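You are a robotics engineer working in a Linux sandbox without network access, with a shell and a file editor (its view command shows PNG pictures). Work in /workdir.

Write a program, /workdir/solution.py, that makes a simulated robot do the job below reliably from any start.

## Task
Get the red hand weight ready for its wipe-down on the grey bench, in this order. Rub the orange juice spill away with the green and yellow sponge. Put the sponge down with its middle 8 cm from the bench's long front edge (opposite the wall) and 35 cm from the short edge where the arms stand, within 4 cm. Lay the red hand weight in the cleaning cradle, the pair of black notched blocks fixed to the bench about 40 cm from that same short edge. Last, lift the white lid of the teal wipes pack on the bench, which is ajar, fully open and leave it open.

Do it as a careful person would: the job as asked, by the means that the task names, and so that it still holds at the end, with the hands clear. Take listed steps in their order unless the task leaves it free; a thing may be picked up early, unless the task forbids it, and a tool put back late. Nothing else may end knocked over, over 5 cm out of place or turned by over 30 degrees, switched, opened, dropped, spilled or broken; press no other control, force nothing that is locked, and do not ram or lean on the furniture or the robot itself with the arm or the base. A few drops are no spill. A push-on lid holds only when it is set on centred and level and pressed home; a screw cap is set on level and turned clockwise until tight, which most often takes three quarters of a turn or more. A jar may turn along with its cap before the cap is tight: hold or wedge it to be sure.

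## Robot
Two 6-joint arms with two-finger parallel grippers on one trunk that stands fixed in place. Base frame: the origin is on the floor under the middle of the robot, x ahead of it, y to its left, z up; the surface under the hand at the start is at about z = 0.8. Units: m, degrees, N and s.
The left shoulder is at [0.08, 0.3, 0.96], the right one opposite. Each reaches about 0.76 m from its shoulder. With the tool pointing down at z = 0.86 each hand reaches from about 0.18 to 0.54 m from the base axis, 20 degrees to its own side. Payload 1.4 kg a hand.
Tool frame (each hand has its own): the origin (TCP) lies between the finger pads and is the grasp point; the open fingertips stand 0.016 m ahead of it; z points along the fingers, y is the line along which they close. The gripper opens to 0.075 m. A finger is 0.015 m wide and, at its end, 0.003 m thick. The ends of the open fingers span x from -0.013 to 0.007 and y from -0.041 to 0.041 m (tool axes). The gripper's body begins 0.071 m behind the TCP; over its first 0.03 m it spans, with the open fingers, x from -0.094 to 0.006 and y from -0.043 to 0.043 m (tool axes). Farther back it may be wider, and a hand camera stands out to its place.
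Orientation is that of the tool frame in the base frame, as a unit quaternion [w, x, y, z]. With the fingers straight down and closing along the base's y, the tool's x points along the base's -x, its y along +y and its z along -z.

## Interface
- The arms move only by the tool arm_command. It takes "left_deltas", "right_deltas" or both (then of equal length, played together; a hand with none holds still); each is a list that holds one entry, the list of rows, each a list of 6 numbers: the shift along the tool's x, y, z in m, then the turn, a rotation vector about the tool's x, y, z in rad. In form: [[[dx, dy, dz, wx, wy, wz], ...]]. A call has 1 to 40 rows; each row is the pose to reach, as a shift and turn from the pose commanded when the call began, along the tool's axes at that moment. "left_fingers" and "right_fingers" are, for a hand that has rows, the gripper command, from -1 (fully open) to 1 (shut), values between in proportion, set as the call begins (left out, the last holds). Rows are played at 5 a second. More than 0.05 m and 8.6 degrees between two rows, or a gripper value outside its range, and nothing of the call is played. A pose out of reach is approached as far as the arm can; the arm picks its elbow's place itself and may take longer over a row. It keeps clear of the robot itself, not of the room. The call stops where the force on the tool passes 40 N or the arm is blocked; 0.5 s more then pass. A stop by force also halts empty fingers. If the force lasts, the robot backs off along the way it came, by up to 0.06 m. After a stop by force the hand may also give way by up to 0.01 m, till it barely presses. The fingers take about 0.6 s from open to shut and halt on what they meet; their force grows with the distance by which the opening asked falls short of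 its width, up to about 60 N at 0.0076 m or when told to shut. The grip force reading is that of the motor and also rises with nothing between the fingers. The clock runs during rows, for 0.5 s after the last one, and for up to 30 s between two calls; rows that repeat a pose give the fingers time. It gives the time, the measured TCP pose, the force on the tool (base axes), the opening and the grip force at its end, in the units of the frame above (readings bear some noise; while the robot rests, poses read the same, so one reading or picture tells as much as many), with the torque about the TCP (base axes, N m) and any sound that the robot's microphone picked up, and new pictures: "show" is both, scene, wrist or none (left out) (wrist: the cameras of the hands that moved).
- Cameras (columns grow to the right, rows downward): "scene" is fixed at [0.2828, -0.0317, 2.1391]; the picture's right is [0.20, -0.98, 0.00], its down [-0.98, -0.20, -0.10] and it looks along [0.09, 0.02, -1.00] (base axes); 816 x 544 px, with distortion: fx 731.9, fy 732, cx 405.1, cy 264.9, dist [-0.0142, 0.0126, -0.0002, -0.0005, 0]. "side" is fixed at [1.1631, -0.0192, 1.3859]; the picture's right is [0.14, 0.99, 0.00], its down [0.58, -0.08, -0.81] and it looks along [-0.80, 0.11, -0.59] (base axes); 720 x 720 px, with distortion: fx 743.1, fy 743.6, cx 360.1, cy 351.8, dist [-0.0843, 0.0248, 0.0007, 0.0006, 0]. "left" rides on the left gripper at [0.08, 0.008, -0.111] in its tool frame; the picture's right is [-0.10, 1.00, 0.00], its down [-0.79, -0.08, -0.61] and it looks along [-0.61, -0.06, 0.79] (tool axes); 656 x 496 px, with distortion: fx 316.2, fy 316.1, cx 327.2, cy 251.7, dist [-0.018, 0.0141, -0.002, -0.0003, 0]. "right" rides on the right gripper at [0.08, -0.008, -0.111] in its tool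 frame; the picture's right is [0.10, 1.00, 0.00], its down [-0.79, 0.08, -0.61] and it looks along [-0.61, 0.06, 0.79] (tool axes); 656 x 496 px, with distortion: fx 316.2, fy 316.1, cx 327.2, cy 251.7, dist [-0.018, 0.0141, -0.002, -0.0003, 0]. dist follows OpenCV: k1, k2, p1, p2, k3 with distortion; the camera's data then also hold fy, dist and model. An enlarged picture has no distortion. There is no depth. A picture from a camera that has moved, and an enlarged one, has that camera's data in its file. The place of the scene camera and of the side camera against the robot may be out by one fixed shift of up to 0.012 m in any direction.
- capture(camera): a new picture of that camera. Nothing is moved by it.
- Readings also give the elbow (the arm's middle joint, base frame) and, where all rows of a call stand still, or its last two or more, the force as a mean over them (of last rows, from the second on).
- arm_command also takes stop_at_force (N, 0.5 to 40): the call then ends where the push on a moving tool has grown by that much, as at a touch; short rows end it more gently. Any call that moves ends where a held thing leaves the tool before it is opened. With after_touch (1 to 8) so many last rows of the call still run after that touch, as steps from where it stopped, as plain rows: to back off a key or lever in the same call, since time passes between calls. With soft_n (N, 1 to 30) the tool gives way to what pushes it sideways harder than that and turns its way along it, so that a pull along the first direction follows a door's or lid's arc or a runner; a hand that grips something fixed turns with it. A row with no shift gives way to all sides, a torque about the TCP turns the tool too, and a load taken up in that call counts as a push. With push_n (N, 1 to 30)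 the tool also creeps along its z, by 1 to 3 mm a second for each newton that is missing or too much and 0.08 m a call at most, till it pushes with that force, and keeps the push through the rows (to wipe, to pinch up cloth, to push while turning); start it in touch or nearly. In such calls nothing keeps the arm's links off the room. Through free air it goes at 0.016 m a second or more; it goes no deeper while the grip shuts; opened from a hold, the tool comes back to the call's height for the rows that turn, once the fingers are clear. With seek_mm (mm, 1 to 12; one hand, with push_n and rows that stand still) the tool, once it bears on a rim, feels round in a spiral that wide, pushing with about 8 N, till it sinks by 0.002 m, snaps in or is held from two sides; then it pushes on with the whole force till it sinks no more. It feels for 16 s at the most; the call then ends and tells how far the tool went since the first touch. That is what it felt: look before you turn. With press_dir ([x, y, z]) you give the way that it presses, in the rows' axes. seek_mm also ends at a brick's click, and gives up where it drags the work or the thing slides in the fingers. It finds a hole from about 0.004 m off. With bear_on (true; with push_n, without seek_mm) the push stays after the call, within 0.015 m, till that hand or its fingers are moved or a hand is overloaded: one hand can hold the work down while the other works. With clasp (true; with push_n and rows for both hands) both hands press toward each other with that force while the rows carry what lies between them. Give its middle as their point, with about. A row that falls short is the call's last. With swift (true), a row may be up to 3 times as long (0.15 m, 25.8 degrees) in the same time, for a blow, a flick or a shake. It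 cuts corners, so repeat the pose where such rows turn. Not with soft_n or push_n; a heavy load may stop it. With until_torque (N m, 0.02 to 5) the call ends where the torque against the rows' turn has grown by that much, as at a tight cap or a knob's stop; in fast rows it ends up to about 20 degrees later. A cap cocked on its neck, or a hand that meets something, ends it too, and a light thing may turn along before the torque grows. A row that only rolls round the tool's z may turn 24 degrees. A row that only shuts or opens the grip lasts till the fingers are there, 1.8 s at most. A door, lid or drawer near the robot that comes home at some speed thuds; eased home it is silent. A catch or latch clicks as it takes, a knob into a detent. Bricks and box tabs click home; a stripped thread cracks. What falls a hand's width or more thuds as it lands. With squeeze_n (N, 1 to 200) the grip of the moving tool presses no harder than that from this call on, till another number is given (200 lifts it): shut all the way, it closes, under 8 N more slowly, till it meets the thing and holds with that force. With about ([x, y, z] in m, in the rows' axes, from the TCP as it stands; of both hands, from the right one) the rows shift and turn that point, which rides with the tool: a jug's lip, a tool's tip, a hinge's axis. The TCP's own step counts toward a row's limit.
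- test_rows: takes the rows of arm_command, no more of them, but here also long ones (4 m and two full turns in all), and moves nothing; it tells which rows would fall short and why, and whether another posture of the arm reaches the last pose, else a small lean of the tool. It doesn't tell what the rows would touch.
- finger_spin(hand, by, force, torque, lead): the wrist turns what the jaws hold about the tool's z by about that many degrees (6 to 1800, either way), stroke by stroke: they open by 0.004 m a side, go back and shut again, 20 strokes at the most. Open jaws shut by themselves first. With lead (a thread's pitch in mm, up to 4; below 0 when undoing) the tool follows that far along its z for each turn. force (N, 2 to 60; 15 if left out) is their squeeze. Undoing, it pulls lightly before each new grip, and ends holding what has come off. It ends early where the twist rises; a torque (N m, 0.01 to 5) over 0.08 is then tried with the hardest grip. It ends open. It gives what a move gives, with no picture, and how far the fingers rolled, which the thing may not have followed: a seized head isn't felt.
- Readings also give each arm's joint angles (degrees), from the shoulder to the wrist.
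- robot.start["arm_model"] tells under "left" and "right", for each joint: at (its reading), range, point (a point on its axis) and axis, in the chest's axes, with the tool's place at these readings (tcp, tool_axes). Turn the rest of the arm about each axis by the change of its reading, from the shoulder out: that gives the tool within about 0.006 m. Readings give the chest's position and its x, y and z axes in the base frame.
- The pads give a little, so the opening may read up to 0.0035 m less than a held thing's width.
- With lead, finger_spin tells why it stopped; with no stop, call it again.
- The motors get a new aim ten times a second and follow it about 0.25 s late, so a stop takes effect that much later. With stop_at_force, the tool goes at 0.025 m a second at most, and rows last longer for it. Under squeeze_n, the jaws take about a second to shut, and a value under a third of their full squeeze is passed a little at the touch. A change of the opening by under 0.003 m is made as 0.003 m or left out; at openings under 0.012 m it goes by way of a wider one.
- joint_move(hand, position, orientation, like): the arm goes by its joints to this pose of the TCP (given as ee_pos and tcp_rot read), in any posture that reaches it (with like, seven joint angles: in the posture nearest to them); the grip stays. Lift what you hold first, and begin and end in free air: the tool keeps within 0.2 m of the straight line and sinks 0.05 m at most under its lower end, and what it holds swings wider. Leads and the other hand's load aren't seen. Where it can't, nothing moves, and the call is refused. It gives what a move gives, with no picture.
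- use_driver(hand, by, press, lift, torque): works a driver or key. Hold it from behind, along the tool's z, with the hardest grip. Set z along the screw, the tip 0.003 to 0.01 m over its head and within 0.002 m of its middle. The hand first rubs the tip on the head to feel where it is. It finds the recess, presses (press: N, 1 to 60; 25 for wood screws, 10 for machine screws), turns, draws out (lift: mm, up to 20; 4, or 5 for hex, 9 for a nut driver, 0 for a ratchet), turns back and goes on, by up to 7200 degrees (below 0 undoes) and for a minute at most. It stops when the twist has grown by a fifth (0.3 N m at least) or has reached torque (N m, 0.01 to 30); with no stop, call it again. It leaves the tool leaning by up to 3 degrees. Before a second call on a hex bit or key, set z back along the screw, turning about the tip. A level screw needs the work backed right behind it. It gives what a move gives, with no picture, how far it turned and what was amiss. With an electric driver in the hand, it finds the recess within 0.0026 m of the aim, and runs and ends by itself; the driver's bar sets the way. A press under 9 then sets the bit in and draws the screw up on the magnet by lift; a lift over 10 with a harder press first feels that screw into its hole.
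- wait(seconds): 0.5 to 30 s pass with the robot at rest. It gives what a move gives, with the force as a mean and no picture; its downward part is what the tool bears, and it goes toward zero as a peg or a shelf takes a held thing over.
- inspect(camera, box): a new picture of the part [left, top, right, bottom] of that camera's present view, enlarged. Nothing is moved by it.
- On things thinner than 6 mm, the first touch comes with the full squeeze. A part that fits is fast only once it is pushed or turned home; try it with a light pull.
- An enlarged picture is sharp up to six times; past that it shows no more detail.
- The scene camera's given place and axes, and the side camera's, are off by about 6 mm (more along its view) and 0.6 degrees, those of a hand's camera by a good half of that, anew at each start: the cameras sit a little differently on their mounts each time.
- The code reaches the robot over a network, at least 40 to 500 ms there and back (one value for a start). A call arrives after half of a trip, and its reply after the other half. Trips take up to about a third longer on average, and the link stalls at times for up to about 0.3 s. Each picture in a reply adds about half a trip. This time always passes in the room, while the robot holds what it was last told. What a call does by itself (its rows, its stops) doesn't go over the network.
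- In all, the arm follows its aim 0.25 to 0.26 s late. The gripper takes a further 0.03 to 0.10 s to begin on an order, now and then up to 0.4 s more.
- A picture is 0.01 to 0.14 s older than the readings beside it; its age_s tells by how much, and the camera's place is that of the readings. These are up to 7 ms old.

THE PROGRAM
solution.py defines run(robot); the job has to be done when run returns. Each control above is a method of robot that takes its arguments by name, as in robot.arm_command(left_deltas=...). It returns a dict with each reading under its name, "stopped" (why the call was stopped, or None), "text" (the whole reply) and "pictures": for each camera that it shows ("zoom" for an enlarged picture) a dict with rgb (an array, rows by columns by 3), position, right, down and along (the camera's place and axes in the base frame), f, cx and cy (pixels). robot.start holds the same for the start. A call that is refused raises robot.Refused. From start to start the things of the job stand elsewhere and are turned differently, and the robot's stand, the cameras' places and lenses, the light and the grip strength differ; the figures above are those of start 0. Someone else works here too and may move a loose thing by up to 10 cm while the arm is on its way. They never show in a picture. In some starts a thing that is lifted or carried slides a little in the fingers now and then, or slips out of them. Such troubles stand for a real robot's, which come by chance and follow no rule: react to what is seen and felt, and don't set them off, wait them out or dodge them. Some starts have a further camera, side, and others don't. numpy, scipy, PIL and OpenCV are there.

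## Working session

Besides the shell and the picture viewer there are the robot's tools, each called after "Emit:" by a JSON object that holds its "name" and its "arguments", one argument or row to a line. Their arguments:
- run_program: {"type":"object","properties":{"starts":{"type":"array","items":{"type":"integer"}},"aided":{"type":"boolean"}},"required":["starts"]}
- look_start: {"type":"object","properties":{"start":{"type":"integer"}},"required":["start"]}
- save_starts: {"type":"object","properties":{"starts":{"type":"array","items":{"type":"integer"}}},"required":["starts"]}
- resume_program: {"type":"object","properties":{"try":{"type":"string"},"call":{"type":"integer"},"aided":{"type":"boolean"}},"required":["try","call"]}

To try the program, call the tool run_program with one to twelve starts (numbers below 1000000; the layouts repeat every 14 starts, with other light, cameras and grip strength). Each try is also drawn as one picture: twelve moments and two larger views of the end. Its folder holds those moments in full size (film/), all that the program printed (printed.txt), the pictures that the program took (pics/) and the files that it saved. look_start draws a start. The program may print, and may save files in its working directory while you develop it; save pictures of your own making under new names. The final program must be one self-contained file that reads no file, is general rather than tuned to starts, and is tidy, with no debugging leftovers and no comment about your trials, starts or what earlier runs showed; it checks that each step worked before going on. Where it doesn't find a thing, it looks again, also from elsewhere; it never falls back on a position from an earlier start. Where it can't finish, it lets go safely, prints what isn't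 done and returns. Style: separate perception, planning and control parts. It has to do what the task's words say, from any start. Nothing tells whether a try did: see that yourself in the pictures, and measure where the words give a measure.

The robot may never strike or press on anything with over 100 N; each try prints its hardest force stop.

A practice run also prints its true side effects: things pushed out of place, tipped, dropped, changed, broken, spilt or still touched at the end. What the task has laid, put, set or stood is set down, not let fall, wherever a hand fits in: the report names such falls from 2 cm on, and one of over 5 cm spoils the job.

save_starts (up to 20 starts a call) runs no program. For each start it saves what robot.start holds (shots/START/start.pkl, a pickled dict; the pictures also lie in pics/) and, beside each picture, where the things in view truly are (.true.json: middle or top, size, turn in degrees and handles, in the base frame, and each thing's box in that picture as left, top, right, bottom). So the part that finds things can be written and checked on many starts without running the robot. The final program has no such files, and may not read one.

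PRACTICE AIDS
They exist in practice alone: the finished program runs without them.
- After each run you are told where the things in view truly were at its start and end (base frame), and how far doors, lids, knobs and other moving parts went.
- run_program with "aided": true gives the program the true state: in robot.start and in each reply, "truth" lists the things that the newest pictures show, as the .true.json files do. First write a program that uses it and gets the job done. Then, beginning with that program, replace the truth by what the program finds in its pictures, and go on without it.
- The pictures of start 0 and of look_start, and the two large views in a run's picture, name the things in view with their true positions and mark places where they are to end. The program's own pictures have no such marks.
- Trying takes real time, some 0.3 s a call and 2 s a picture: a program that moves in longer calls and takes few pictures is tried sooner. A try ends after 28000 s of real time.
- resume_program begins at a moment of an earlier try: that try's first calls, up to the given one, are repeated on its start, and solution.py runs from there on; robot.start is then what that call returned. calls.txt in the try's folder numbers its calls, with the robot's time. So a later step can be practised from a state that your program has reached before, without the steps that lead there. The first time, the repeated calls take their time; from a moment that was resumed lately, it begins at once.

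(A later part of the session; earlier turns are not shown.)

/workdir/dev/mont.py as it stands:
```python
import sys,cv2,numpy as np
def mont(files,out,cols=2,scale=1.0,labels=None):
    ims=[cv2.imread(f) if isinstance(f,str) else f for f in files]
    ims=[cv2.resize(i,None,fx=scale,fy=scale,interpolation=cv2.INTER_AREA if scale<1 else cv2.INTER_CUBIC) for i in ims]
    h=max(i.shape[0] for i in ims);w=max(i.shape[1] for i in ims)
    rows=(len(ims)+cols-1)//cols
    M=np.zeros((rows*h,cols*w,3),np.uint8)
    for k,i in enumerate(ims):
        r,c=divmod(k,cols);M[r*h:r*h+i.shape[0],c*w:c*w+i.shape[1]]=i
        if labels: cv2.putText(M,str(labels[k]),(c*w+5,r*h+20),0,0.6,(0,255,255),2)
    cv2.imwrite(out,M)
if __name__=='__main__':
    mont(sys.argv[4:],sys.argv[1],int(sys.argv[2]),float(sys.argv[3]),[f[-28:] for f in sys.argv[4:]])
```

```bash
cd /workdir && ls runs && cat runs/008_start1/printed.txt | cut -c1-220 && cat dev/tplan.py dev/showlog.py dev/droop.py dev/lib.py dev/tfind.py
```

```text
002_start0
003_start0
003_start8
004_start8
005_start8
006_start6
007_start10
007_start9
008_start1
009_start1
010_start1
011_start1
012_start1
013_start1
013_start13
013_start3
   [3] survey sponge T([0.559, 0.298, 0.816] yaw 145) weight T([0.355, 0.184, 0.826] yaw 62) pack T([0.435, -0.04, 0.8] yaw 90) cradle T([0.685, -0.052, 0.8] yaw 90) goal [0.635 0.272]
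   [4] look_for_spill (array([0.077, 0.09 ]), array([0.605, 0.148]))
[4|7s] use_sponge
   [5] set_fingers 0.075 p [0.3   0.503 1.   ] F [2.5, 1.6, 1.3] w 0.075 g 0.0
   [7] sight err [  9.3   7.1 -10.4] -1.7 mount [  73.7    6.9 -102.1] misfit 0.44 rot [ 1.8 -2.6 -1.7]
   [12] sight err [ 9.1  7.4 -7.4] -1.6 mount [  73.7    6.9 -102.1] misfit 0.52 rot [ 1.6 -2.7  0. ]
   [12] approach Plan(0.92 t0.0 l0.0) q [ 3. 38. 91. 26. 17. 32.] tilt 30
   [20] set_fingers 0.038 p [0.551 0.306 0.824] F [-1.9, 0.4, 1.6] w 0.039 g 6.1
   [22] lift p [0.552 0.305 0.882] F [8.3, 1.4, -0.3] w 0.0388 g 5.3
[22|38s] wipe left 0.006
   [26] locate_held True err [11.9 -4.8 -7.4] -2.3
   [29] hover p [0.594 0.202 0.867] F [4.2, -1.1, -0.7] w 0.0388 g 5.4 off [0. 0. 1.]
   [38] lower p [0.596 0.202 0.825] F [-0.3, 0.4, 3.2] w 0.0388 g 6.0 off [ 1.1 -0.1  2.2]
   [43] lift p [0.598 0.141 0.867] F [-0.6, 1.0, -0.9] w 0.0388 g 4.9
   [45] look_for_spill clean
   [49] locate_held True err [11.9 -7.1 -7.4] -2.6
   [49] hover p [0.621 0.271 0.867] F [2.7, -0.8, 1.7] w 0.0388 g 5.7 off [1. 2. 1.]
   [56] lower p [0.624 0.273 0.824] F [-1.5, -0.5, 3.4] w 0.039 g 6.0 off [2.2 0.2 1.3]
   [57] set_fingers 0.075 p [0.623 0.273 0.823] F [-1.6, -0.3, 2.7] w 0.075 g 0.0
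   [60] survey sponge T([0.635, 0.288, 0.816] yaw 179) weight T([0.355, 0.184, 0.826] yaw 62) pack T([0.434, -0.04, 0.8] yaw 90) cradle T([0.685, -0.052, 0.8] yaw 90) goal [0.635 0.272]
   [61] look_for_spill clean
[61|106s] cradle_weight
   [62] set_fingers 0.06 p [ 0.302 -0.301  1.02 ] F [1.3, 0.6, 1.1] w 0.06 g 0.0
   [64] sight err [ 8.3 -9.4 -8.3] 2.4 mount [  80.6   -7.2 -109.5] misfit 0.88 rot [-3.3 -0.4  2.4]
   [67] sight err [ 8.3 -9.6 -9.7] 2.5 mount [  80.6   -7.2 -109.5] misfit 1.25 rot [-4.3 -1.1  0.2]
   [67] approach Plan(0.75 t35 l12) q [ 56.  51.  68.  25. -12.   4.] tilt 37
   [78] set_fingers 0.0 p [0.354 0.184 0.826] F [3.2, 3.8, 0.9] w 0.0286 g 59.9
   [81] lift p [0.354 0.181 0.88 ] F [-0.9, -2.5, -12.1] w 0.0286 g 60.1
   [85] locate_held True err [ 4.   1.7 -9.7] 4.5
   STOP 86 stopped in row 2 (right hand): the arm was blocked; the commanded pose is now the measured one
Trying again: stopped in row 2 (right hand): the arm was blocked; the commanded pose is now the measured one
   [89] lower p [ 0.665 -0.061  0.839] F [3.9, 1.1, -2.2] w 0.0286 g 59.9 off [ 0.3 -0.2 11.3]
   [90] set_fingers 0.044 p [ 0.677 -0.057  0.853] F [-0.5, -0.3, -1.5] w 0.0436 g 0.1
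   [94] survey sponge T([0.635, 0.288, 0.816] yaw 179) weight T([0.688, -0.062, 0.826] yaw 91) pack T([0.435, -0.04, 0.8] yaw 90) cradle T([0.685, -0.052, 0.8] yaw 90) goal [0.635 0.272]
   [95] look_for_spill clean
[95|169s] open_lid
   [96] set_fingers 0.0 p [ 0.293 -0.302  0.999] F [2.3, 1.3, 0.9] w 0.0 g 46.3
   [100] sight err [ 17.8  -0.5 -10. ] 1.8 mount [  80.6   -7.2 -109.5] misfit 1.06 rot [-5.2  3.2  1.8]
   [104] sight err [ 22.  -16.4 -18.1] 5.4 mount [  80.6   -7.2 -109.5] misfit 0.69 rot [-3.8 -0.7  3.7]
   [109] sight err [ 19.2 -14.4 -16.2] 4.4 mount [  80.6   -7.2 -109.5] misfit 0.91 rot [-4.3 -0.4 -1. ]
   [124] survey sponge T([0.635, 0.288, 0.816] yaw 179) weight T([0.687, -0.062, 0.826] yaw 90) pack T([0.436, -0.04, 0.8] yaw 90) cradle T([0.685, -0.052, 0.8] yaw 90) goal [0.635 0.272]
   [125] look_for_spill clean
calls 125 real 730
from lib import *
load('a_geom','b_see','c_find','d_plan')
from tfind import truepose
def truescene(k):
    s,T=shot(k); W,S=truepose(T); c=np.array(T['right cleaning cradle']['top'])*[1,1,0]+[0,0,.8]
    sp=c+[-.08,.2,0]+np.array([(.038*math.cos(a),.044*math.sin(a),0) for a in np.arange(0,6.28,.3)])
    return s,Scene(pose(c+[-.4,.4,0]),level_pose(c,90),{WEIGHT:W,SPONGE:S,PACK:level_pose([*T['wipes pack']['centre'][:2],.8],90)},sp)
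def desc(arm,p):
    if not len(p.poses): return 'none'
    T=p.poses[0]; return f'{p.ease:.2f} q{arm.reach(T)[0].round().astype(int)} tilt {math.degrees(math.acos(-T[2,2])):.0f}'
if __name__=='__main__':
  for k in range(14):
    s,sc=truescene(k); L,R=Kinematics(s,'left'),Kinematics(s,'right'); t0=time.time()
    ql=L.solve(tool_pose([.3,.5,1],40,20))[0]; qr=R.solve(tool_pose([.3,-.3,1.02],0,20))[0]
    p=plan_sponge_grasp(L,sc,ql); o=f'{k} sponge '+desc(L,p)
    if p.ease<GOOD_EASE: o+=' TURN '+desc(L,plan_sponge_turn(L,sc,ql))
    if rate_sponge(L,sc,ql)<GOOD_EASE:
        o+=f' bare {rate_sponge(L,sc.without(WEIGHT),ql):.2f}'; t=plan_staging(L,R,sc,ql,True)
        if t is not None: sc=sc.with_thing(WEIGHT,t); o+=f' ASIDE {t[:2,3].round(2)} {yaw_of(t):.0f} -> {rate_sponge(L,sc,ql):.2f}'
    print(o,f'{time.time()-t0:.1f}s'); t0=time.time()
    sc=replace(sc.with_thing(SPONGE,level_pose(sc.sponge_goal(),-5)),spill=np.zeros((0,3))); puts=cradle_puts(R,sc)
    p=plan_weight_grasp(R,sc,qr,puts); o='   weight '+desc(R,p)
    if p.ease>0: q=flattest(puts[p.tilt],p.lean); o+=f' t{p.tilt} l{p.lean} put l{q.lean} '+desc(R,q)
    if p.ease<GOOD_EASE:
        t=plan_staging(L,R,sc,ql,False)
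        o+=' STAGE '+('None' if t is None else f'{t[:2,3].round(2)} {yaw_of(t):.0f} {plan_weight_move(L,sc,ql,t).ease:.2f} {plan_weight_grasp(R,sc.with_thing(WEIGHT,t),qr,puts).ease:.2f}')
    print(o,'lid',round(plan_lid(R,sc.with_thing(WEIGHT,sc.cradle@SEAT)).ease,2),f'{time.time()-t0:.1f}s')
import sys,pickle,numpy as np
sys.path.insert(0,'dev')
from lib import *
np.set_printoptions(precision=3,suppress=True,linewidth=200)
S=load()
L=pickle.load(open(sys.argv[1]+'/log.pkl','rb'))
a,b=int(sys.argv[2]),int(sys.argv[3])
for e in L:
    if a<=e['n']<=b:
        if e['kind']=='send':
            s=e['side']; 
            print('   send',e['n'],s,'aim',e['aim'][:3,3],'read',e['read'][:3,3],'F',e['F'],'M',e['M'],'qaim',e['last'][-1].round(1),e['held'])
        elif e['kind']=='arm_command':
            s='left' if 'left_deltas' in e['args'] else 'right'
            print(e['n'],e['read']['clock'],'rows',len(e['args'][s+'_deltas'][0]),'q',e['read'][s+'_joint angles'],e['read'].get('stopped'))
        else: print(e['n'],e['kind'])
import sys,pickle; sys.path.insert(0,'dev')
from lib import *
load('a_geom')
np.set_printoptions(precision=1,suppress=True,linewidth=220)
run=sys.argv[1]; k=int(run.split('start')[1])
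s,T=shot(k%14); M={side:Kinematics(s,side) for side in('left','right')}
L=pickle.load(open(run+'/log.pkl','rb'))
prev={}
for e in L:
    if e['kind']=='send':
        m=M[e['side']]; q=m.solve(e['read'])[0]; a=m.solve(e['aim'])[0]
        h=m.forward(q)[2,3]; lev=np.array([m.forward(q+t)[2,3]-h for t in np.eye(6)])/math.radians(1)
        p=prev.get(e['side'],(q,a)); prev[e['side']]=(q,a)
        print(e['n'],e['side'][0],(e['held'] or '-')[0],'q',q.round(),'dq',q-p[0],'da',a-p[1],'droop',a-q,'tq',lev[1:]*9.8, 'e',round(np.linalg.norm(e['aim'][:3,3]-e['read'][:3,3])*1000))
import pickle,json,glob,os,sys,time
sys.path.insert(0,'/workdir/dev')
from mont import mont
def load(*parts):
    g=sys._getframe(1).f_globals
    for p in parts: exec(compile(open(f'/workdir/src/{p}.py').read(),p,'exec'),g)
def shot(k):
    s=pickle.load(open(f'/workdir/shots/{k}/start.pkl','rb')); T={}
    for f in glob.glob(f'/workdir/shots/{k}/pics/*.true.json'):
        for t in json.load(open(f))['things']: T[t['name']]=t
    return s,T
from lib import *
load('a_geom','b_see','c_find')
def truepose(T):
    w=T['hand weight'];s=T['sponge'];c=np.array(s['corners']);e1=c[1]-c[0];e2=c[2]-c[1]
    e=e1 if np.linalg.norm(e1)>np.linalg.norm(e2) else e2
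    return level_pose(w['centre'],w['yaw']+90),level_pose(s['centre'],math.degrees(math.atan2(e[1],e[0])))
if __name__=='__main__':
  cam=sys.argv[1]; M=pickle.load(open('dev/mount.pkl','rb'))
  for k in sorted(map(int,os.listdir('shots'))):
    s,T=shot(k); W,S=truepose(T); t0=time.time()
    if cam=='hand':
        for side in('left','right'):
            v=View(s['pictures'][side]); tl=pose(s[side+'_ee_pos'],Rotation.from_quat(np.roll(s[side+'_tcp_rot'],-1)).as_matrix())
            m,c=find_mount(v,tl,s[side+'_width']); print(k,side,((m-inverse(tl)@v.frame)[:3,3]*1000).round(1),round(c,2),(M.get((side,k),np.zeros(3))*1000).round(1),end=' | ')
        print(); continue
    if cam not in s['pictures']: continue
    v=View(s['pictures'][cam]); C=find_cradle(v)
    if C is None: print(k,'no cradle'); continue
    c=np.array(T['right cleaning cradle']['top']); off=C[:2,3]-c[:2]; B=find_bench(v,C); out=f'{k} off {(off*1000).round()} yaw {yaw_of(C):.1f}'
    out+=f' corner {None if B is None else ((B[:2,3]-C[:2,3])*1000).round()}'
    within=lambda p:0.2<p[0]<0.9 and -0.3<p[1]<0.45; cov=[]
    for sh,G in((SPONGE,S),(WEIGHT,W),(PACK,level_pose(T['wipes pack']['centre'],90))):
        X=find(v,sh,within); out+=f' {sh.name} '+('None' if X is None else f'{((X[:2,3]-G[:2,3]-off)*1000).round()} {wrap(yaw_of(X)-yaw_of(G),180):.1f}')
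        if X is not None: cov+=sh.at(X)
    if X is not None: out+=f' lid {measure_lid(v,facing_arms(X))[0]}'; cov.append(apply(lid_pose(facing_arms(X),30),LID_RIM))
    sp=find_spill(v,within,cov); out+=f' spill {((sp.min(0)+sp.max(0))[:2]*500-C[:2,3]*1000).round()} {(np.ptp(sp,axis=0)[:2]*1000).round()}' if len(sp) else ' nospill'
    print(out,f'{time.time()-t0:.1f}s')
```

```bash
cd /workdir && cat src/x_e5.py; for d in runs/009* runs/010* runs/011* runs/012*; do echo == $d; cut -c1-260 $d/printed.txt | head -60; done
```

```text
def run(robot):
    np.set_printoptions(precision=3, suppress=True, linewidth=200)
    link = Link(robot)
    arm = Arm.__new__(Arm); arm.link, arm.side = link, 'right'
    start = dict(robot.start); start['arm_model'] = start.get('arm_model', MODEL)
    arm.model = Kinematics(start, 'right')
    arm.aim = np.array([[-0.4609263596943342, -0.8649273035389942, 0.1986143260988336, 0.3541302526676346], [-0.5358993572618771, 0.44967192722766247, 0.714567727195727, 0.21760699979925452], [-0.7073604242712738, 0.22292581155201482, -0.6707796305185774, 0.9673742193297955], [0.0, 0.0, 0.0, 1.0]])
    def go(name, *legs):
        q = arm.model.solve(arm.aim)[0]; targets = []
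        for dq, rows in legs:
            targets += [arm.model.forward(x) for x in between(q, q + np.array(dq), rows + 1)[1:]]; q = q + np.array(dq)
        before = arm.read_pose
        s = arm.send(targets)
        if s: arm.aim = before
        at = before if s else arm.read_pose
        e = difference(at, targets[-1])
        print(name, 'err', np.linalg.norm(e[:3]).round(3), e[:3], np.degrees(np.linalg.norm(e[3:])).round(1), 'z', arm.read_pose[2, 3].round(3), 'droop', (q - arm.model.solve(at)[0]).round(1), 'q', arm.posture.round(1), 'F', arm.reading('wrist_force'), s and s[:60])
        pass
        return s
    go('up', ([0, -14, 0, 0, 0, 0], 6))
    if go('out', ([-30, 6, -14, 8, 0, -50], 12)): return
    for dq in [[0, -1.5, -1.5, 0, 0, 0]] * 4 + [[0, 0, 0, -1.5, 0, 0]] * 6:
        if go('step', (dq, 1)): break
    if go('fold', ([0, -30, 55, 10, 0, 0], 14)): return
    for dq in [[0, 0, 0, -6, 0, 0]] * 2 + [[0, 0, 0, -2, 0, 0]] * 14:
        if go('step', (dq, 1)): break

MODEL = {'left': {'at': [-44.42, 26.96, 0.0, 92.25, 60.08, 90.5, -44.2], 'range': [[-148.0, 173.0], [-88.0, 118.0], [0.0, 0.0], [2.0, 175.0], [-88.0, 88.0], [2.0, 178.0], [-118.0, 118.0]], 'point': [[0.06, 0.3, -0.0409], [0.0743, 0.314, 0.0], [0.0743, 0.314, 0.0], [0.1598, 0.3978, 0.2353], [0.3334, 0.5679, 0.1681], [0.3623, 0.5962, 0.0946], [0.3342, 0.5691, 0.0588]], 'axis': [[0.0, 0.0, -1.0], [-0.6999, 0.7142, 0.0], [0.0, 0.0, 0.0], [-0.6999, 0.7142, 0.0], [-0.6999, 0.7142, 0.0], [0.7142, 0.6999, 0.0123], [-0.0027, -0.0149, 0.9999]], 'slides': [False, False, False, False, False, False, False], 'tcp': [0.2905, 0.5709, -0.0723], 'tool_axes': [[-1.0, -0.0039, -0.0027], [-0.0039, 0.9999, 0.0149], [0.0027, 0.0149, -0.9999]]}, 'right': {'at': [0.12, 51.93, 0.0, 51.11, 76.74, 90.43, -0.22], 'range':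 [[-148.0, 173.0], [-88.0, 118.0], [0.0, 0.0], [2.0, 175.0], [-88.0, 88.0], [2.0, 178.0], [-118.0, 118.0]], 'point': [[0.06, -0.3, -0.0409], [0.08, -0.2999, 0.0], [0.08, -0.2999, 0.0], [0.2878, -0.2995, 0.1628], [0.54, -0.299, 0.166], [0.5798, -0.2989, 0.0922], [0.5405, -0.2993, 0.0567]], 'axis': [[0.0, 0.0, 1.0], [-0.0021, 1.0, 0.0], [0.0, 0.0, 0.0], [-0.0021, 1.0, 0.0], [-0.0021, 1.0, 0.0], [-1.0, -0.0021, -0.004], [0.004, -0.0075, -1.0]], 'slides': [False, False, False, False, False, False, False], 'tcp': [0.497, -0.3005, -0.0745], 'tool_axes': [[-1.0, -0.006, -0.004], [-0.0059, 1.0, -0.0075], [0.004, -0.0075, -1.0]]}}
== runs/009_start1
up err 0.085 13.6 moved 0.114 z 1.004 droop [ 0.1 -5.1 -2.1 -6.4 -1.8  0.6] q [ 56.  37.  60.  38. -12.   4.] F [1.2, 2.2, -12.5] None
over err 0.189 32.4 moved 0.322 z 0.999 droop [  0.   -8.5  -4.8 -18.5  -0.5  -2.2] q [ 26.  37.  61.  39. -13. -43.] F [1.0, 1.5, -9.9] stopped in row 14 (right hand): the arm was blocked; the com
  relift err 0.114 18.4 moved 0.009 z 1.001 droop [ 0.1 -1.7 -9.2 -7.1 -0.  -1.4] q [ 26.  34.  66.  36. -13. -41.] F [2.0, 0.9, -10.2] stopped in row 8 (right hand): the arm was blocked; the comm
  relift err 0.114 18.5 moved 0.004 z 1.002 droop [-0.  -3.4 -6.7 -8.1  0.3 -1. ] q [ 26.  32.  69.  34. -13. -40.] F [1.1, 0.4, -8.9] stopped in row 8 (right hand): the arm was blocked; the comm
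  relift err 0.116 19.2 moved 0.009 z 1.002 droop [-0.1 -2.7 -7.5 -8.5 -0.  -1.5] q [ 26.  30.  72.  32. -13. -39.] F [1.2, 0.4, -8.4] stopped in row 8 (right hand): the arm was blocked; the comm
  relift err 0.111 18.3 moved 0.01 z 1.008 droop [-0.1 -2.2 -7.5 -8.4 -0.  -1.2] q [ 26.  27.  76.  31. -13. -38.] F [0.3, -0.1, -8.6] stopped in row 8 (right hand): the arm was blocked; the comm
  relift err 0.123 19.9 moved 0.011 z 0.999 droop [ 0.1 -3.8 -7.3 -8.5  0.3 -1.3] q [ 26.  26.  79.  29. -13. -36.] F [1.4, 1.7, -10.3] stopped in row 8 (right hand): the arm was blocked; the comm
  relift err 0.113 18.8 moved 0.007 z 1.001 droop [-0.  -3.2 -6.5 -8.8 -0.1 -1.1] q [ 26.  24.  82.  28. -13. -35.] F [0.3, 0.6, -7.8] stopped in row 8 (right hand): the arm was blocked; the comm
  relift err 0.11 18.7 moved 0.009 z 1.005 droop [-0.  -2.8 -6.4 -9.2 -0.1 -1.1] q [ 26.  22.  84.  27. -13. -34.] F [0.0, 0.3, -8.4] stopped in row 8 (right hand): the arm was blocked; the comm
  relift err 0.111 18.8 moved 0.011 z 1.008 droop [-0.1 -2.4 -7.  -9.1 -0.2 -1.1] q [ 26.  19.  87.  26. -13. -33.] F [0.4, 0.1, -9.6] stopped in row 8 (right hand): the arm was blocked; the comm
  relift err 0.106 18.3 moved 0.011 z 1.016 droop [-0.1 -2.3 -6.4 -9.3 -0.4 -1.2] q [ 27.  17.  89.  25. -13. -32.] F [0.6, 0.5, -9.8] stopped in row 8 (right hand): the arm was blocked; the comm
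  relift err 0.107 18.4 moved 0.01 z 1.021 droop [-0.  -2.6 -6.3 -9.2 -0.2 -1.1] q [ 27.  14.  92.  25. -12. -31.] F [0.6, -0.9, -9.4] stopped in row 8 (right hand): the arm was blocked; the comm
  relift err 0.11 19.2 moved 0.011 z 1.024 droop [ 0.  -2.5 -6.4 -9.9 -0.  -1.1] q [ 27.  12.  94.  25. -12. -29.] F [1.6, -0.2, -9.2] stopped in row 8 (right hand): the arm was blocked; the comm
  relift err 0.109 18.7 moved 0.01 z 1.027 droop [-0.1 -2.4 -6.7 -9.2 -0.3 -1.1] q [ 27.   9.  97.  24. -12. -28.] F [1.2, 0.0, -10.0] stopped in row 8 (right hand): the arm was blocked; the comm
  relift err 0.107 18.7 moved 0.011 z 1.031 droop [ 0.  -2.5 -6.1 -9.9 -0.2 -0.7] q [ 27.   7.  99.  24. -12. -28.] F [0.5, 0.1, -9.7] stopped in row 8 (right hand): the arm was blocked; the comm
  relift err 0.106 18.6 moved 0.01 z 1.035 droop [-0.  -2.6 -6.2 -9.7 -0.1 -0.8] q [ 27.   4. 101.  23. -12. -27.] F [0.1, 0.0, -9.6] stopped in row 8 (right hand): the arm was blocked; the comm
  relift err 0.107 18.8 moved 0.012 z 1.037 droop [ 0.  -2.3 -6.5 -9.9 -0.1 -0.7] q [ 27.   1. 104.  23. -12. -26.] F [-0.2, -0.1, -9.6] stopped in row 8 (right hand): the arm was blocked; the comm
  relift err 0.105 18.9 moved 0.013 z 1.041 droop [ -0.   -2.1  -6.2 -10.4  -0.1  -0.7] q [ 27.  -1. 106.  24. -12. -25.] F [0.6, -0.7, -9.3] stopped in row 8 (right hand): the arm was blocked; the comm
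  relift err 0.105 18.6 moved 0.013 z 1.044 droop [ -0.1  -2.   -6.5 -10.   -0.4  -0.7] q [ 27.  -4. 108.  24. -11. -25.] F [-0.4, 0.2, -9.3] stopped in row 8 (right hand): the arm was blocked; the comm
  relift err 0.105 19.1 moved 0.013 z 1.046 droop [ -0.1  -2.2  -6.1 -10.6  -0.1  -0.9] q [ 27.  -7. 111.  24. -11. -24.] F [0.0, -0.7, -9.3] stopped in row 8 (right hand): the arm was blocked; the comm
  relift err 0.102 18.7 moved 0.012 z 1.049 droop [  0.   -2.2  -5.9 -10.4   0.   -1.1] q [ 27. -10. 112.  25. -11. -23.] F [-0.9, -0.7, -10.0] stopped in row 8 (right hand): the arm was blocked; the comm
  relift err 0.026 3.2 moved 0.075 z 1.123 droop [-0.2  0.3 -3.2 -0.3 -0.2 -0.1] q [ 27. -15. 112.  15. -11. -23.] F [-2.3, -1.5, -15.0] None
pitch up err 0.108 20.1 moved 0.061 z 1.062 droop [ -0.1  -1.3  -5.9 -12.7   0.   -1.1] q [ 27. -12. 114.  19. -11. -22.] F [-0.6, -0.9, -9.6] stopped in row 4 (right hand): the arm was blocked; the comm
  relift err 0.106 19.1 moved 0.014 z 1.063 droop [ -0.2  -1.8  -6.4 -10.8  -0.5  -0.8] q [ 27. -15. 117.  20. -11. -21.] F [-0.2, -0.6, -9.5] stopped in row 8 (right hand): the arm was blocked; the comm
  relift err 0.108 19.6 moved 0.016 z 1.06 droop [ -0.   -1.9  -6.4 -11.2   0.1  -0.8] q [ 27. -18. 119.  21. -11. -20.] F [-1.3, -0.7, -9.5] stopped in row 8 (right hand): the arm was blocked; the comm
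  relift err 0.103 18.9 moved 0.016 z 1.061 droop [ -0.3  -1.2  -6.4 -11.2  -0.5  -0.9] q [ 27. -22. 121.  22. -10. -19.] F [-0.4, 0.3, -8.6] stopped in row 8 (right hand): the arm was blocked; the comm
  relift err 0.102 19.3 moved 0.014 z 1.061 droop [ -0.1  -1.9  -5.7 -11.5  -0.4  -0.8] q [ 27. -25. 123.  24. -10. -18.] F [-0.1, -0.1, -9.0] stopped in row 8 (right hand): the arm was blocked; the comm
  relift err 0.025 3.0 moved 0.072 z 1.133 droop [-0.1  0.7 -3.4 -0.2 -0.3 -0.2] q [ 28. -31. 122.  14. -10. -18.] F [-0.2, -1.6, -14.4] None
tiny pitch err 0.103 19.3 moved 0.074 z 1.063 droop [ -0.   -1.2  -6.3 -11.7  -0.1  -0.8] q [ 28. -29. 125.  25. -10. -17.] F [-1.0, 0.1, -8.5] stopped in row 2 (right hand): the arm was blocked; the comm
  relift err 0.102 19.1 moved 0.017 z 1.061 droop [ -0.2  -0.9  -6.3 -11.8  -0.4  -1. ] q [ 28. -33. 128.  26.  -9. -17.] F [-0.7, -0.6, -8.4] stopped in row 8 (right hand): the arm was blocked; the comm
  relift err 0.097 18.3 moved 0.014 z 1.063 droop [ -0.3  -1.2  -5.8 -11.2  -0.2  -0.7] q [ 28. -37. 129.  28.  -9. -16.] F [-1.1, -0.7, -9.2] stopped in row 8 (right hand): the arm was blocked; the comm
  relift err 0.022 3.2 moved 0.071 z 1.133 droop [ 0.7  0.1 -2.4 -0.8  0.8 -0.2] q [ 27. -42. 128.  18. -10. -16.] F [-0.6, -0.4, -16.2] None
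shoulder up err 0.101 18.6 moved 0.063 z 1.084 droop [  0.1   0.3  -7.2 -11.4  -0.   -1.2] q [ 28. -45. 130.  32.  -9. -15.] F [-1.0, -1.4, -9.9] stopped in row 4 (right hand): the arm was blocked; the comm
  relift err 0.104 20.7 moved 0.018 z 1.072 droop [  0.4  -2.4  -6.1 -12.1   0.2  -0.7] q [ 27. -48. 132.  34.  -9. -14.] F [-0.6, -1.8, -10.0] stopped in row 8 (right hand): the arm was blocked (forearm 
  relift err 0.039 6.4 moved 0.055 z 1.124 droop [-0.5 -3.2 -2.8 -0.3 -1.2 -0.1] q [ 28. -49. 130.  25.  -8. -14.] F [14.5, -0.3, -8.2] None
tiny shoulder err 0.108 22.3 moved 0.071 z 1.058 droop [  0.   -4.8  -5.9 -11.5  -0.8  -0.6] q [ 27. -48. 133.  36.  -9. -13.] F [-0.1, -0.8, -8.2] stopped in row 2 (right hand): the arm was blocked (forearm 
  relift err 0.036 5.4 moved 0.056 z 1.11 droop [ 0.3 -2.1 -3.4  0.3 -1.1 -0.1] q [ 27. -51. 133.  25.  -7. -13.] F [13.1, -4.3, -12.2] None
all up err 0.054 8.3 moved 0.029 z 1.138 droop [ 0.4 -3.6 -4.4 -0.2 -1.2 -0.1] q [ 27. -52. 132.  21.  -7. -13.] F [22.6, -1.3, -2.9] None
tiny all err 0.053 8.2 moved 0.007 z 1.145 droop [ 0.9 -3.4 -4.3 -0.4 -0.  -0.3] q [ 27. -52. 131.  21.  -9. -13.] F [18.4, 2.3, -6.1] None
hold err 0.052 8.1 moved 0.0 z 1.145 droop [ 1.1 -3.3 -4.3 -0.4  0.3 -0.3] q [ 26. -52. 131.  21.  -9. -13.] F [18.7, 1.2, -4.8] None
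side err 0.053 8.5 moved 0.001 z 1.145 droop [ 2.2 -3.3 -4.2 -0.4 -0.8 -0. ] q [ 27. -52. 131.  21.  -8. -13.] F [25.6, -10.7, -3.2] None
out err 0.013 2.0 moved 0.036 z 1.162 droop [-0.7  1.4 -0.6 -2.8 -0.5  0.1] q [ 30. -43. 123.  21.  -8. -13.] F [-1.6, -0.5, -14.2] None
pitch up err 0.017 3.6 moved 0.025 z 1.18 droop [-0.6  1.1  0.1 -4.9 -0.5  0.1] q [ 30. -41. 123.  15.  -8. -13.] F [-3.2, -1.2, -15.3] None
tiny pitch err 0.101 21.5 moved 0.081 z 1.101 droop [ -0.6  -1.   -3.  -17.4  -0.1  -0.5] q [ 30. -38. 126.  27.  -8. -13.] F [-0.6, -0.2, -9.6] stopped in row 2 (right hand): the arm was blocked; the comm
  relift err 0.104 19.2 moved 0.02 z 1.094 droop [ -0.1  -0.3  -6.8 -12.   -0.2  -0.6] q [ 30. -43. 129.  29.  -8. -12.] F [-0.2, -0.6, -9.9] stopped in row 8 (right hand): the arm was blocked; the comm
  relift err 0.107 21.4 moved 0.017 z 1.081 droop [  0.6  -3.3  -5.6 -12.4   0.3  -0.5] q [ 29. -45. 130.  31.  -9. -12.] F [-1.7, -0.8, -8.9] stopped in row 8 (right hand): the arm was blocked (forearm 
  relift err 0.11 21.7 moved 0.019 z 1.063 droop [  0.   -4.1  -6.3 -11.2  -0.8  -0.6] q [ 29. -46. 133.  32.  -8. -11.] F [0.0, -1.9, -8.3] stopped in row 8 (right hand): the arm was blocked (forearm 
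  relift err 0.106 21.4 moved 0.017 z 1.048 droop [  0.5  -3.9  -6.  -11.4   0.1  -0.8] q [ 29. -47. 135.  34.  -8. -10.] F [-0.5, -2.1, -9.4] stopped in row 8 (right hand): the arm was blocked (forearm 
  relift err 0.102 20.5 moved 0.015 z 1.036 droop [  0.9  -3.5  -6.1 -10.8   0.3  -0.4] q [ 28. -48. 137.  34.  -8. -10.] F [-1.0, -0.6, -8.4] stopped in row 8 (right hand): the arm was blocked (forearm 
  relift err 0.037 5.9 moved 0.055 z 1.086 droop [ 0.2 -2.7 -3.1 -0.  -0.7 -0.2] q [ 28. -51. 136.  25.  -7. -10.] F [13.4, 4.4, -11.3] None
shoulder up err 0.113 22.1 moved 0.06 z 1.034 droop [ 0.8 -6.1 -7.9 -8.  -0.5 -0.8] q [ 27. -50. 138.  35.  -8.  -9.] F [-0.1, -1.0, -6.9] stopped in row 4 (right hand): the arm was blocked (forearm 
  relift err 0.035 5.8 moved 0.055 z 1.085 droop [ 0.7 -2.2 -3.  -0.6 -0.1 -0. ] q [ 26. -53. 137.  26.  -7.  -9.] F [14.0, -2.3, -9.5] None
tiny shoulder err 0.033 5.5 moved 0.006 z 1.09 droop [ 0.9 -2.4 -2.7 -0.4  0.3  0.1] q [ 26. -53. 136.  26.  -8.  -9.] F [15.6, -2.6, -7.8] None
all up err 0.121 24.4 moved 0.048 z 1.046 droop [  1.6  -4.7  -7.  -12.5   0.5  -0.6] q [ 25. -53. 138.  33.  -8.  -9.] F [-0.5, -2.1, -9.1] stopped in row 4 (right hand): the arm was blocked; the comm
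  relift err 0.101 20.6 moved 0.014 z 1.035 droop [  0.6  -3.5  -5.6 -11.4  -0.3  -0.1] q [ 25. -54. 140.  34.  -8.  -8.] F [-0.5, -2.2, -9.9] stopped in row 8 (right hand): the arm was blocked (forearm 
  relift err 0.037 6.2 moved 0.055 z 1.085 droop [-0.3 -3.  -3.   0.  -1.7 -0.1] q [ 25. -56. 139.  24.  -6.  -8.] F [17.0, -1.7, -4.0] None
tiny all err 0.035 5.8 moved 0.007 z 1.092 droop [-0.  -2.6 -3.  -0.2 -1.  -0.2] q [ 25. -57. 139.  24.  -7.  -8.] F [15.3, 0.3, -9.5] None
hold err 0.035 5.8 moved 0.0 z 1.092 droop [-0.  -2.5 -3.  -0.1 -1.1 -0.1] q [ 25. -57. 139.  24.  -7.  -8.] F [15.2, -3.0, -6.9] None
side err 0.036 6.0 moved 0.002 z 1.093 droop [ 1.6 -2.6 -2.9 -0.2 -0.3  0.2] q [ 25. -57. 139.  24.  -7.  -9.] F [18.0, -8.4, -8.9] None
out err 0.008 1.0 moved 0.03 z 1.103 droop [-0.5  1.3 -0.3 -2.  -0.8  0. ] q [ 27. -47. 132.  24.  -7.  -9.] F [-0.5, -1.6, -13.6] None
== runs/010_start1
up err 0.087 [0.003 0.016 0.085] 13.9 z 1.021 droop [ 0.2 -4.9 -2.8 -6.2 -1.5  0.5] q [ 56.1  34.4  60.9  38.2 -11.8   4.6] F [-3.2, -5.7, -14.5] None
fold err 0.356 [ 0.155 -0.261  0.187] 61.9 z 1.051 droop [-29.8 -37.4  34.7 -32.7  -1.5 -49.5] q [ 26.6   2.1 100.4  26.7 -13.  -42. ] F [0.1, -0.9, -9.3] stopped in row 16 (right hand): the arm was blocked; the com
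clock: 147.8
left_ee_pos: [0.3015, 0.5022, 1.0076]
left_tcp_rot: [0.171, -0.338, 0.923, 0.065]
left_wrist_force: [-0.2, -1.2, -0.9]
left_wrist_torque: [-0.02, -0.02, -0.02]
left_width: 0.075
left_finger_force: 0.1
left_joint angles: [-39.8, -0.4, 0.0, 98.8, 60.4, 90.4, 0.3]
left_elbow: [0.0739, 0.312, 1.224]
right_ee_pos: [0.4578, -0.0911, 1.0507]
right_tcp_rot: [0.436, -0.546, 0.714, 0.044]
right_wrist_force: [0.1, -0.9, -9.3]
right_wrist_torque: [0.16, -0.34, 0.06]
right_width: 0.0288
right_finger_force: 60.3
right_joint angles: [26.6, 2.0, 0.0, 100.5, 26.6, 77.0, -42.0]
right_elbow: [0.0859, -0.287, 1.224]
right joints allow a turn about the tool's z of: [160.0, -70.0]
chest position: [0.0003, 0.0, 0.96]
chest axes: [[1.0, 0.0, -0.0002], [0.0, 1.0, 0.0], [0.0002, 0.0, 1.0]]
stops so far: 1
stopped in row 16 (right hand): the arm was blocked; the commanded pose is now the measured one
== runs/011_start1
up err 0.087 [0.002 0.016 0.085] 13.9 z 1.021 droop [ 0.1 -5.1 -2.5 -6.3 -1.7  0.6] q [ 56.2  34.6  60.6  38.3 -11.6   4.6] F [7.6, 10.3, -6.7] None
out err 0.065 [0.012 0.008 0.063] 12.6 z 1.066 droop [ 0.1 -5.9  2.1 -8.5 -0.5 -1.1] q [ 26.3  49.4  18.   76.5 -12.8 -43.8] F [-1.9, 0.6, -10.2] None
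step err 0.058 [0.01  0.006 0.057] 11.4 z 1.088 droop [ 0.1 -6.8  4.8 -9.2 -0.2 -0.9] q [ 26.3  48.8  13.8  80.2 -13.1 -44. ] F [4.5, 1.9, -7.8] None
step err 0.064 [0.006 0.003 0.063] 11.9 z 1.095 droop [-0.  -5.7  0.6 -6.6 -0.2 -0.8] q [ 26.3  46.2  16.5  80.6 -13.1 -44. ] F [6.1, 2.8, -8.2] None
step err 0.063 [0.007 0.005 0.062] 12.3 z 1.111 droop [ 0.1 -4.6 -0.8 -6.6 -0.2 -0.7] q [ 26.2  44.1  16.9  80.7 -13.2 -44.1] F [3.8, 1.0, -6.4] None
step err 0.064 [0.009 0.005 0.064] 13.0 z 1.124 droop [-0.  -4.6 -0.6 -7.6 -0.3 -1. ] q [ 26.3  43.1  15.7  81.6 -13.  -43.9] F [4.7, 1.5, -7.7] None
step err 0.07 [0.009 0.005 0.069] 14.2 z 1.133 droop [ 0.1 -3.3 -3.9 -6.8 -0.1 -0.9] q [ 26.2  40.8  18.   80.8 -13.3 -44. ] F [2.8, 2.0, -6.3] None
fold err 0.046 [-0.041 -0.02   0.003] 19.1 z 1.151 droop [ -0.1 -38.   65.4 -46.3  -0.5  -0.8] q [ 26.4  35.5  23.7  78.3 -12.9 -44.1] F [8.2, 3.9, 1.8] None
step err 0.041 [-0.035 -0.017  0.014] 22.1 z 1.152 droop [ -0.1 -38.1  65.7 -49.5  -0.5  -0.8] q [ 26.4  35.6  23.4  78.5 -12.9 -44.1] F [7.2, 1.9, 1.6] None
step err 0.04 [-0.029 -0.014  0.025] 25.1 z 1.152 droop [ -0.1 -38.2  65.9 -52.6  -0.5  -0.8] q [ 26.4  35.7  23.2  78.6 -12.9 -44.1] F [7.9, 2.4, 1.9] None
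step err 0.044 [-0.023 -0.011  0.036] 28.0 z 1.152 droop [ -0.1 -37.6  64.5 -54.7  -0.5  -0.9] q [ 26.4  35.1  24.5  77.8 -12.8 -44. ] F [7.6, 2.0, 1.8] None
step err 0.048 [-0.009 -0.005  0.047] 32.4 z 1.152 droop [  0.  -37.5  65.9 -60.9   0.2   0.6] q [ 26.3  35.   23.2  80.9 -13.5 -45.5] F [6.6, 3.3, -4.0] None
step err 0.059 [-0.005 -0.003  0.059] 35.4 z 1.152 droop [  0.  -37.6  66.1 -64.    0.2   0.6] q [ 26.3  35.1  22.9  81.1 -13.5 -45.5] F [5.8, 2.8, -3.6] None
step err 0.067 [-0.005 -0.003  0.066] 36.8 z 1.157 droop [  0.  -37.1  65.3 -65.1   0.2   0.7] q [ 26.3  34.6  23.8  79.1 -13.5 -45.6] F [6.4, 2.8, -6.1] None
step err 0.07 [-0.008 -0.004  0.069] 37.1 z 1.166 droop [ -0.  -37.1  66.1 -66.3   0.1   0.7] q [ 26.4  34.6  22.9  77.3 -13.5 -45.6] F [5.4, 2.8, -5.3] None
step err 0.074 [-0.01  -0.005  0.073] 37.7 z 1.175 droop [  0.  -36.1  65.  -66.7   0.1   0.6] q [ 26.3  33.6  24.1  74.7 -13.5 -45.5] F [5.6, 2.7, -5.0] None
step err 0.077 [-0.012 -0.005  0.076] 38.3 z 1.184 droop [  0.  -36.   65.6 -68.1   0.    0.7] q [ 26.3  33.5  23.5  73.1 -13.4 -45.5] F [4.8, 3.8, -4.4] None
step err 0.09 [-0.01  -0.005  0.089] 41.3 z 1.135 droop [  0.  -36.   65.6 -71.1   0.    0.7] q [ 26.3  37.7  22.   81.7 -13.5 -44.6] F [1.8, 1.1, -7.4] stopped in row 2 (right hand): the arm was blocked; the comm
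clock: 170.6
left_ee_pos: [0.3011, 0.502, 1.0076]
left_tcp_rot: [0.171, -0.338, 0.923, 0.065]
left_wrist_force: [-0.5, -0.4, -0.9]
left_wrist_torque: [-0.02, 0.0, -0.03]
left_width: 0.075
left_finger_force: 0.1
left_joint angles: [-39.8, -0.5, 0.0, 98.9, 60.5, 90.4, 0.3]
left_elbow: [0.074, 0.3111, 1.224]
right_ee_pos: [0.4955, -0.0754, 1.1351]
right_tcp_rot: [0.342, -0.575, 0.741, 0.057]
right_wrist_force: [1.8, 1.1, -7.4]
right_wrist_torque: [0.04, 0.03, 0.0]
right_width: 0.0288
right_finger_force: 59.3
right_joint angles: [26.3, 45.5, 0.0, 6.0, 89.9, 76.6, -44.5]
right_elbow: [0.247, -0.208, 1.145]
right joints allow a turn about the tool's z of: [0.0, 0.0]
chest position: [0.0003, 0.0, 0.96]
chest axes: [[1.0, 0.0, -0.0003], [0.0, 1.0, 0.0], [0.0003, 0.0, 1.0]]
stops so far: 1
stopped in row 2 (right hand): the arm was blocked; the commanded pose is now the measured one
== runs/012_start1
up err 0.088 [0.002 0.016 0.086] 13.9 z 1.02 droop [ 0.1 -4.9 -3.  -5.9 -1.9  0.6] q [ 56.2  34.4  61.   37.9 -11.5   4.5] F [0.5, 0.1, -12.4] None
out err 0.079 [0.018 0.009 0.077] 14.0 z 1.054 droop [-0.1 -3.  -3.3 -7.4 -0.5 -1.2] q [ 26.4  38.5  47.4  47.4 -12.8 -43.7] F [-10.5, -3.3, -16.3] None
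step err 0.104 [0.014 0.007 0.103] 17.0 z 1.012 droop [-0.1 -4.5 -4.8 -7.4 -0.5 -1.2] q [ 26.4  41.2  47.2  54.8 -13.  -43. ] F [1.5, 0.3, -8.0] stopped in row 1 (right hand): the arm was blocked; the comm
fold err 0.013 [0.002 0.003 0.012] 2.5 z 0.933 droop [ 0.3 -2.1 -0.2 -0.3  0.2  0.2] q [ 26.1  10.6 102.6  57.6 -13.  -43.9] F [7.8, 4.0, -8.0] None
step err 0.015 [0.005 0.004 0.014] 3.4 z 0.935 droop [ 0.3 -2.1 -0.1 -1.2  0.1  0.3] q [ 26.1  10.7 102.5  52.6 -12.9 -44. ] F [7.5, 3.7, -7.5] None
step err 0.021 [0.01  0.007 0.017] 5.0 z 0.937 droop [ 0.3 -2.2 -0.2 -2.6  0.2  0.2] q [ 26.2  10.7 102.6  48.  -12.9 -43.9] F [-0.2, -0.4, -9.2] None
step err 0.022 [0.01  0.006 0.019] 4.8 z 0.938 droop [ 0.2 -2.1 -0.6 -2.2  0.1  0.1] q [ 26.2  10.6 102.9  45.6 -12.9 -43.8] F [4.8, 2.2, -8.3] None
step err 0.026 [0.013 0.008 0.021] 5.4 z 0.939 droop [ 0.2 -2.  -0.8 -2.6  0.2  0.1] q [ 26.2  10.6 103.2  44.  -13.  -43.8] F [4.8, 2.6, -8.1] None
step err 0.028 [0.014 0.009 0.022] 6.0 z 0.941 droop [ 0.3 -2.  -0.9 -3.1 -0.1 -0.1] q [ 26.1  10.5 103.2  42.5 -12.7 -43.6] F [2.0, 0.9, -8.5] None
step err 0.031 [0.016 0.01  0.025] 6.7 z 0.942 droop [ 0.3 -2.1 -0.9 -3.7  0.  -0.1] q [ 26.1  10.6 103.2  41.  -12.8 -43.5] F [-2.0, -1.8, -10.1] None
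step err 0.033 [0.018 0.01  0.026] 7.1 z 0.944 droop [ 0.1 -2.1 -0.9 -4.  -0.1 -0.2] q [ 26.3  10.6 103.3  39.4 -12.7 -43.5] F [1.0, -0.7, -9.4] None
step err 0.035 [0.019 0.01  0.028] 7.4 z 0.946 droop [ 0.1 -2.1 -0.9 -4.3  0.1 -0.2] q [ 26.3  10.7 103.3  37.7 -12.9 -43.5] F [0.8, 0.2, -9.1] None
step err 0.038 [0.019 0.01  0.031] 7.6 z 0.948 droop [ 0.1 -2.  -1.3 -4.2 -0.  -0.3] q [ 26.3  10.6 103.7  35.6 -12.8 -43.4] F [1.2, 0.8, -9.2] None
step err 0.041 [0.022 0.011 0.033] 8.5 z 0.95 droop [ 0.  -2.  -1.3 -5.1 -0.1 -0.4] q [ 26.4  10.6 103.7  34.4 -12.7 -43.3] F [6.9, 2.3, -7.3] None
step err 0.043 [0.022 0.013 0.035] 8.9 z 0.952 droop [ 0.3 -2.1 -1.2 -5.4  0.1 -0.4] q [ 26.2  10.7 103.6  32.8 -12.8 -43.3] F [-3.9, -1.3, -10.6] None
step err 0.044 [0.022 0.013 0.036] 9.0 z 0.956 droop [ 0.2 -2.  -1.3 -5.6 -0.  -0.4] q [ 26.2  10.5 103.7  31.  -12.8 -43.3] F [-0.1, -0.7, -11.3] None
step err 0.048 [0.024 0.013 0.039] 9.8 z 0.958 droop [ 0.2 -2.1 -1.3 -6.3  0.  -0.3] q [ 26.2  10.6 103.6  29.7 -12.8 -43.4] F [0.3, -0.4, -9.1] None
step err 0.05 [0.024 0.014 0.041] 10.0 z 0.962 droop [ 0.2 -2.1 -1.3 -6.5 -0.1 -0.5] q [ 26.2  10.6 103.7  27.8 -12.7 -43.2] F [0.6, -0.3, -8.9] None
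step err 0.051 [0.024 0.014 0.043] 10.4 z 0.966 droop [ 0.2 -2.1 -1.3 -6.8 -0.  -0.6] q [ 26.2  10.6 103.7  26.2 -12.8 -43.1] F [0.3, -0.3, -10.8] None
step err 0.052 [0.024 0.013 0.044] 10.6 z 0.97 droop [ 0.1 -2.1 -1.2 -7.1 -0.1 -0.7] q [ 26.3  10.6 103.6  24.4 -12.7 -43. ] F [0.9, 1.5, -8.2] None
```

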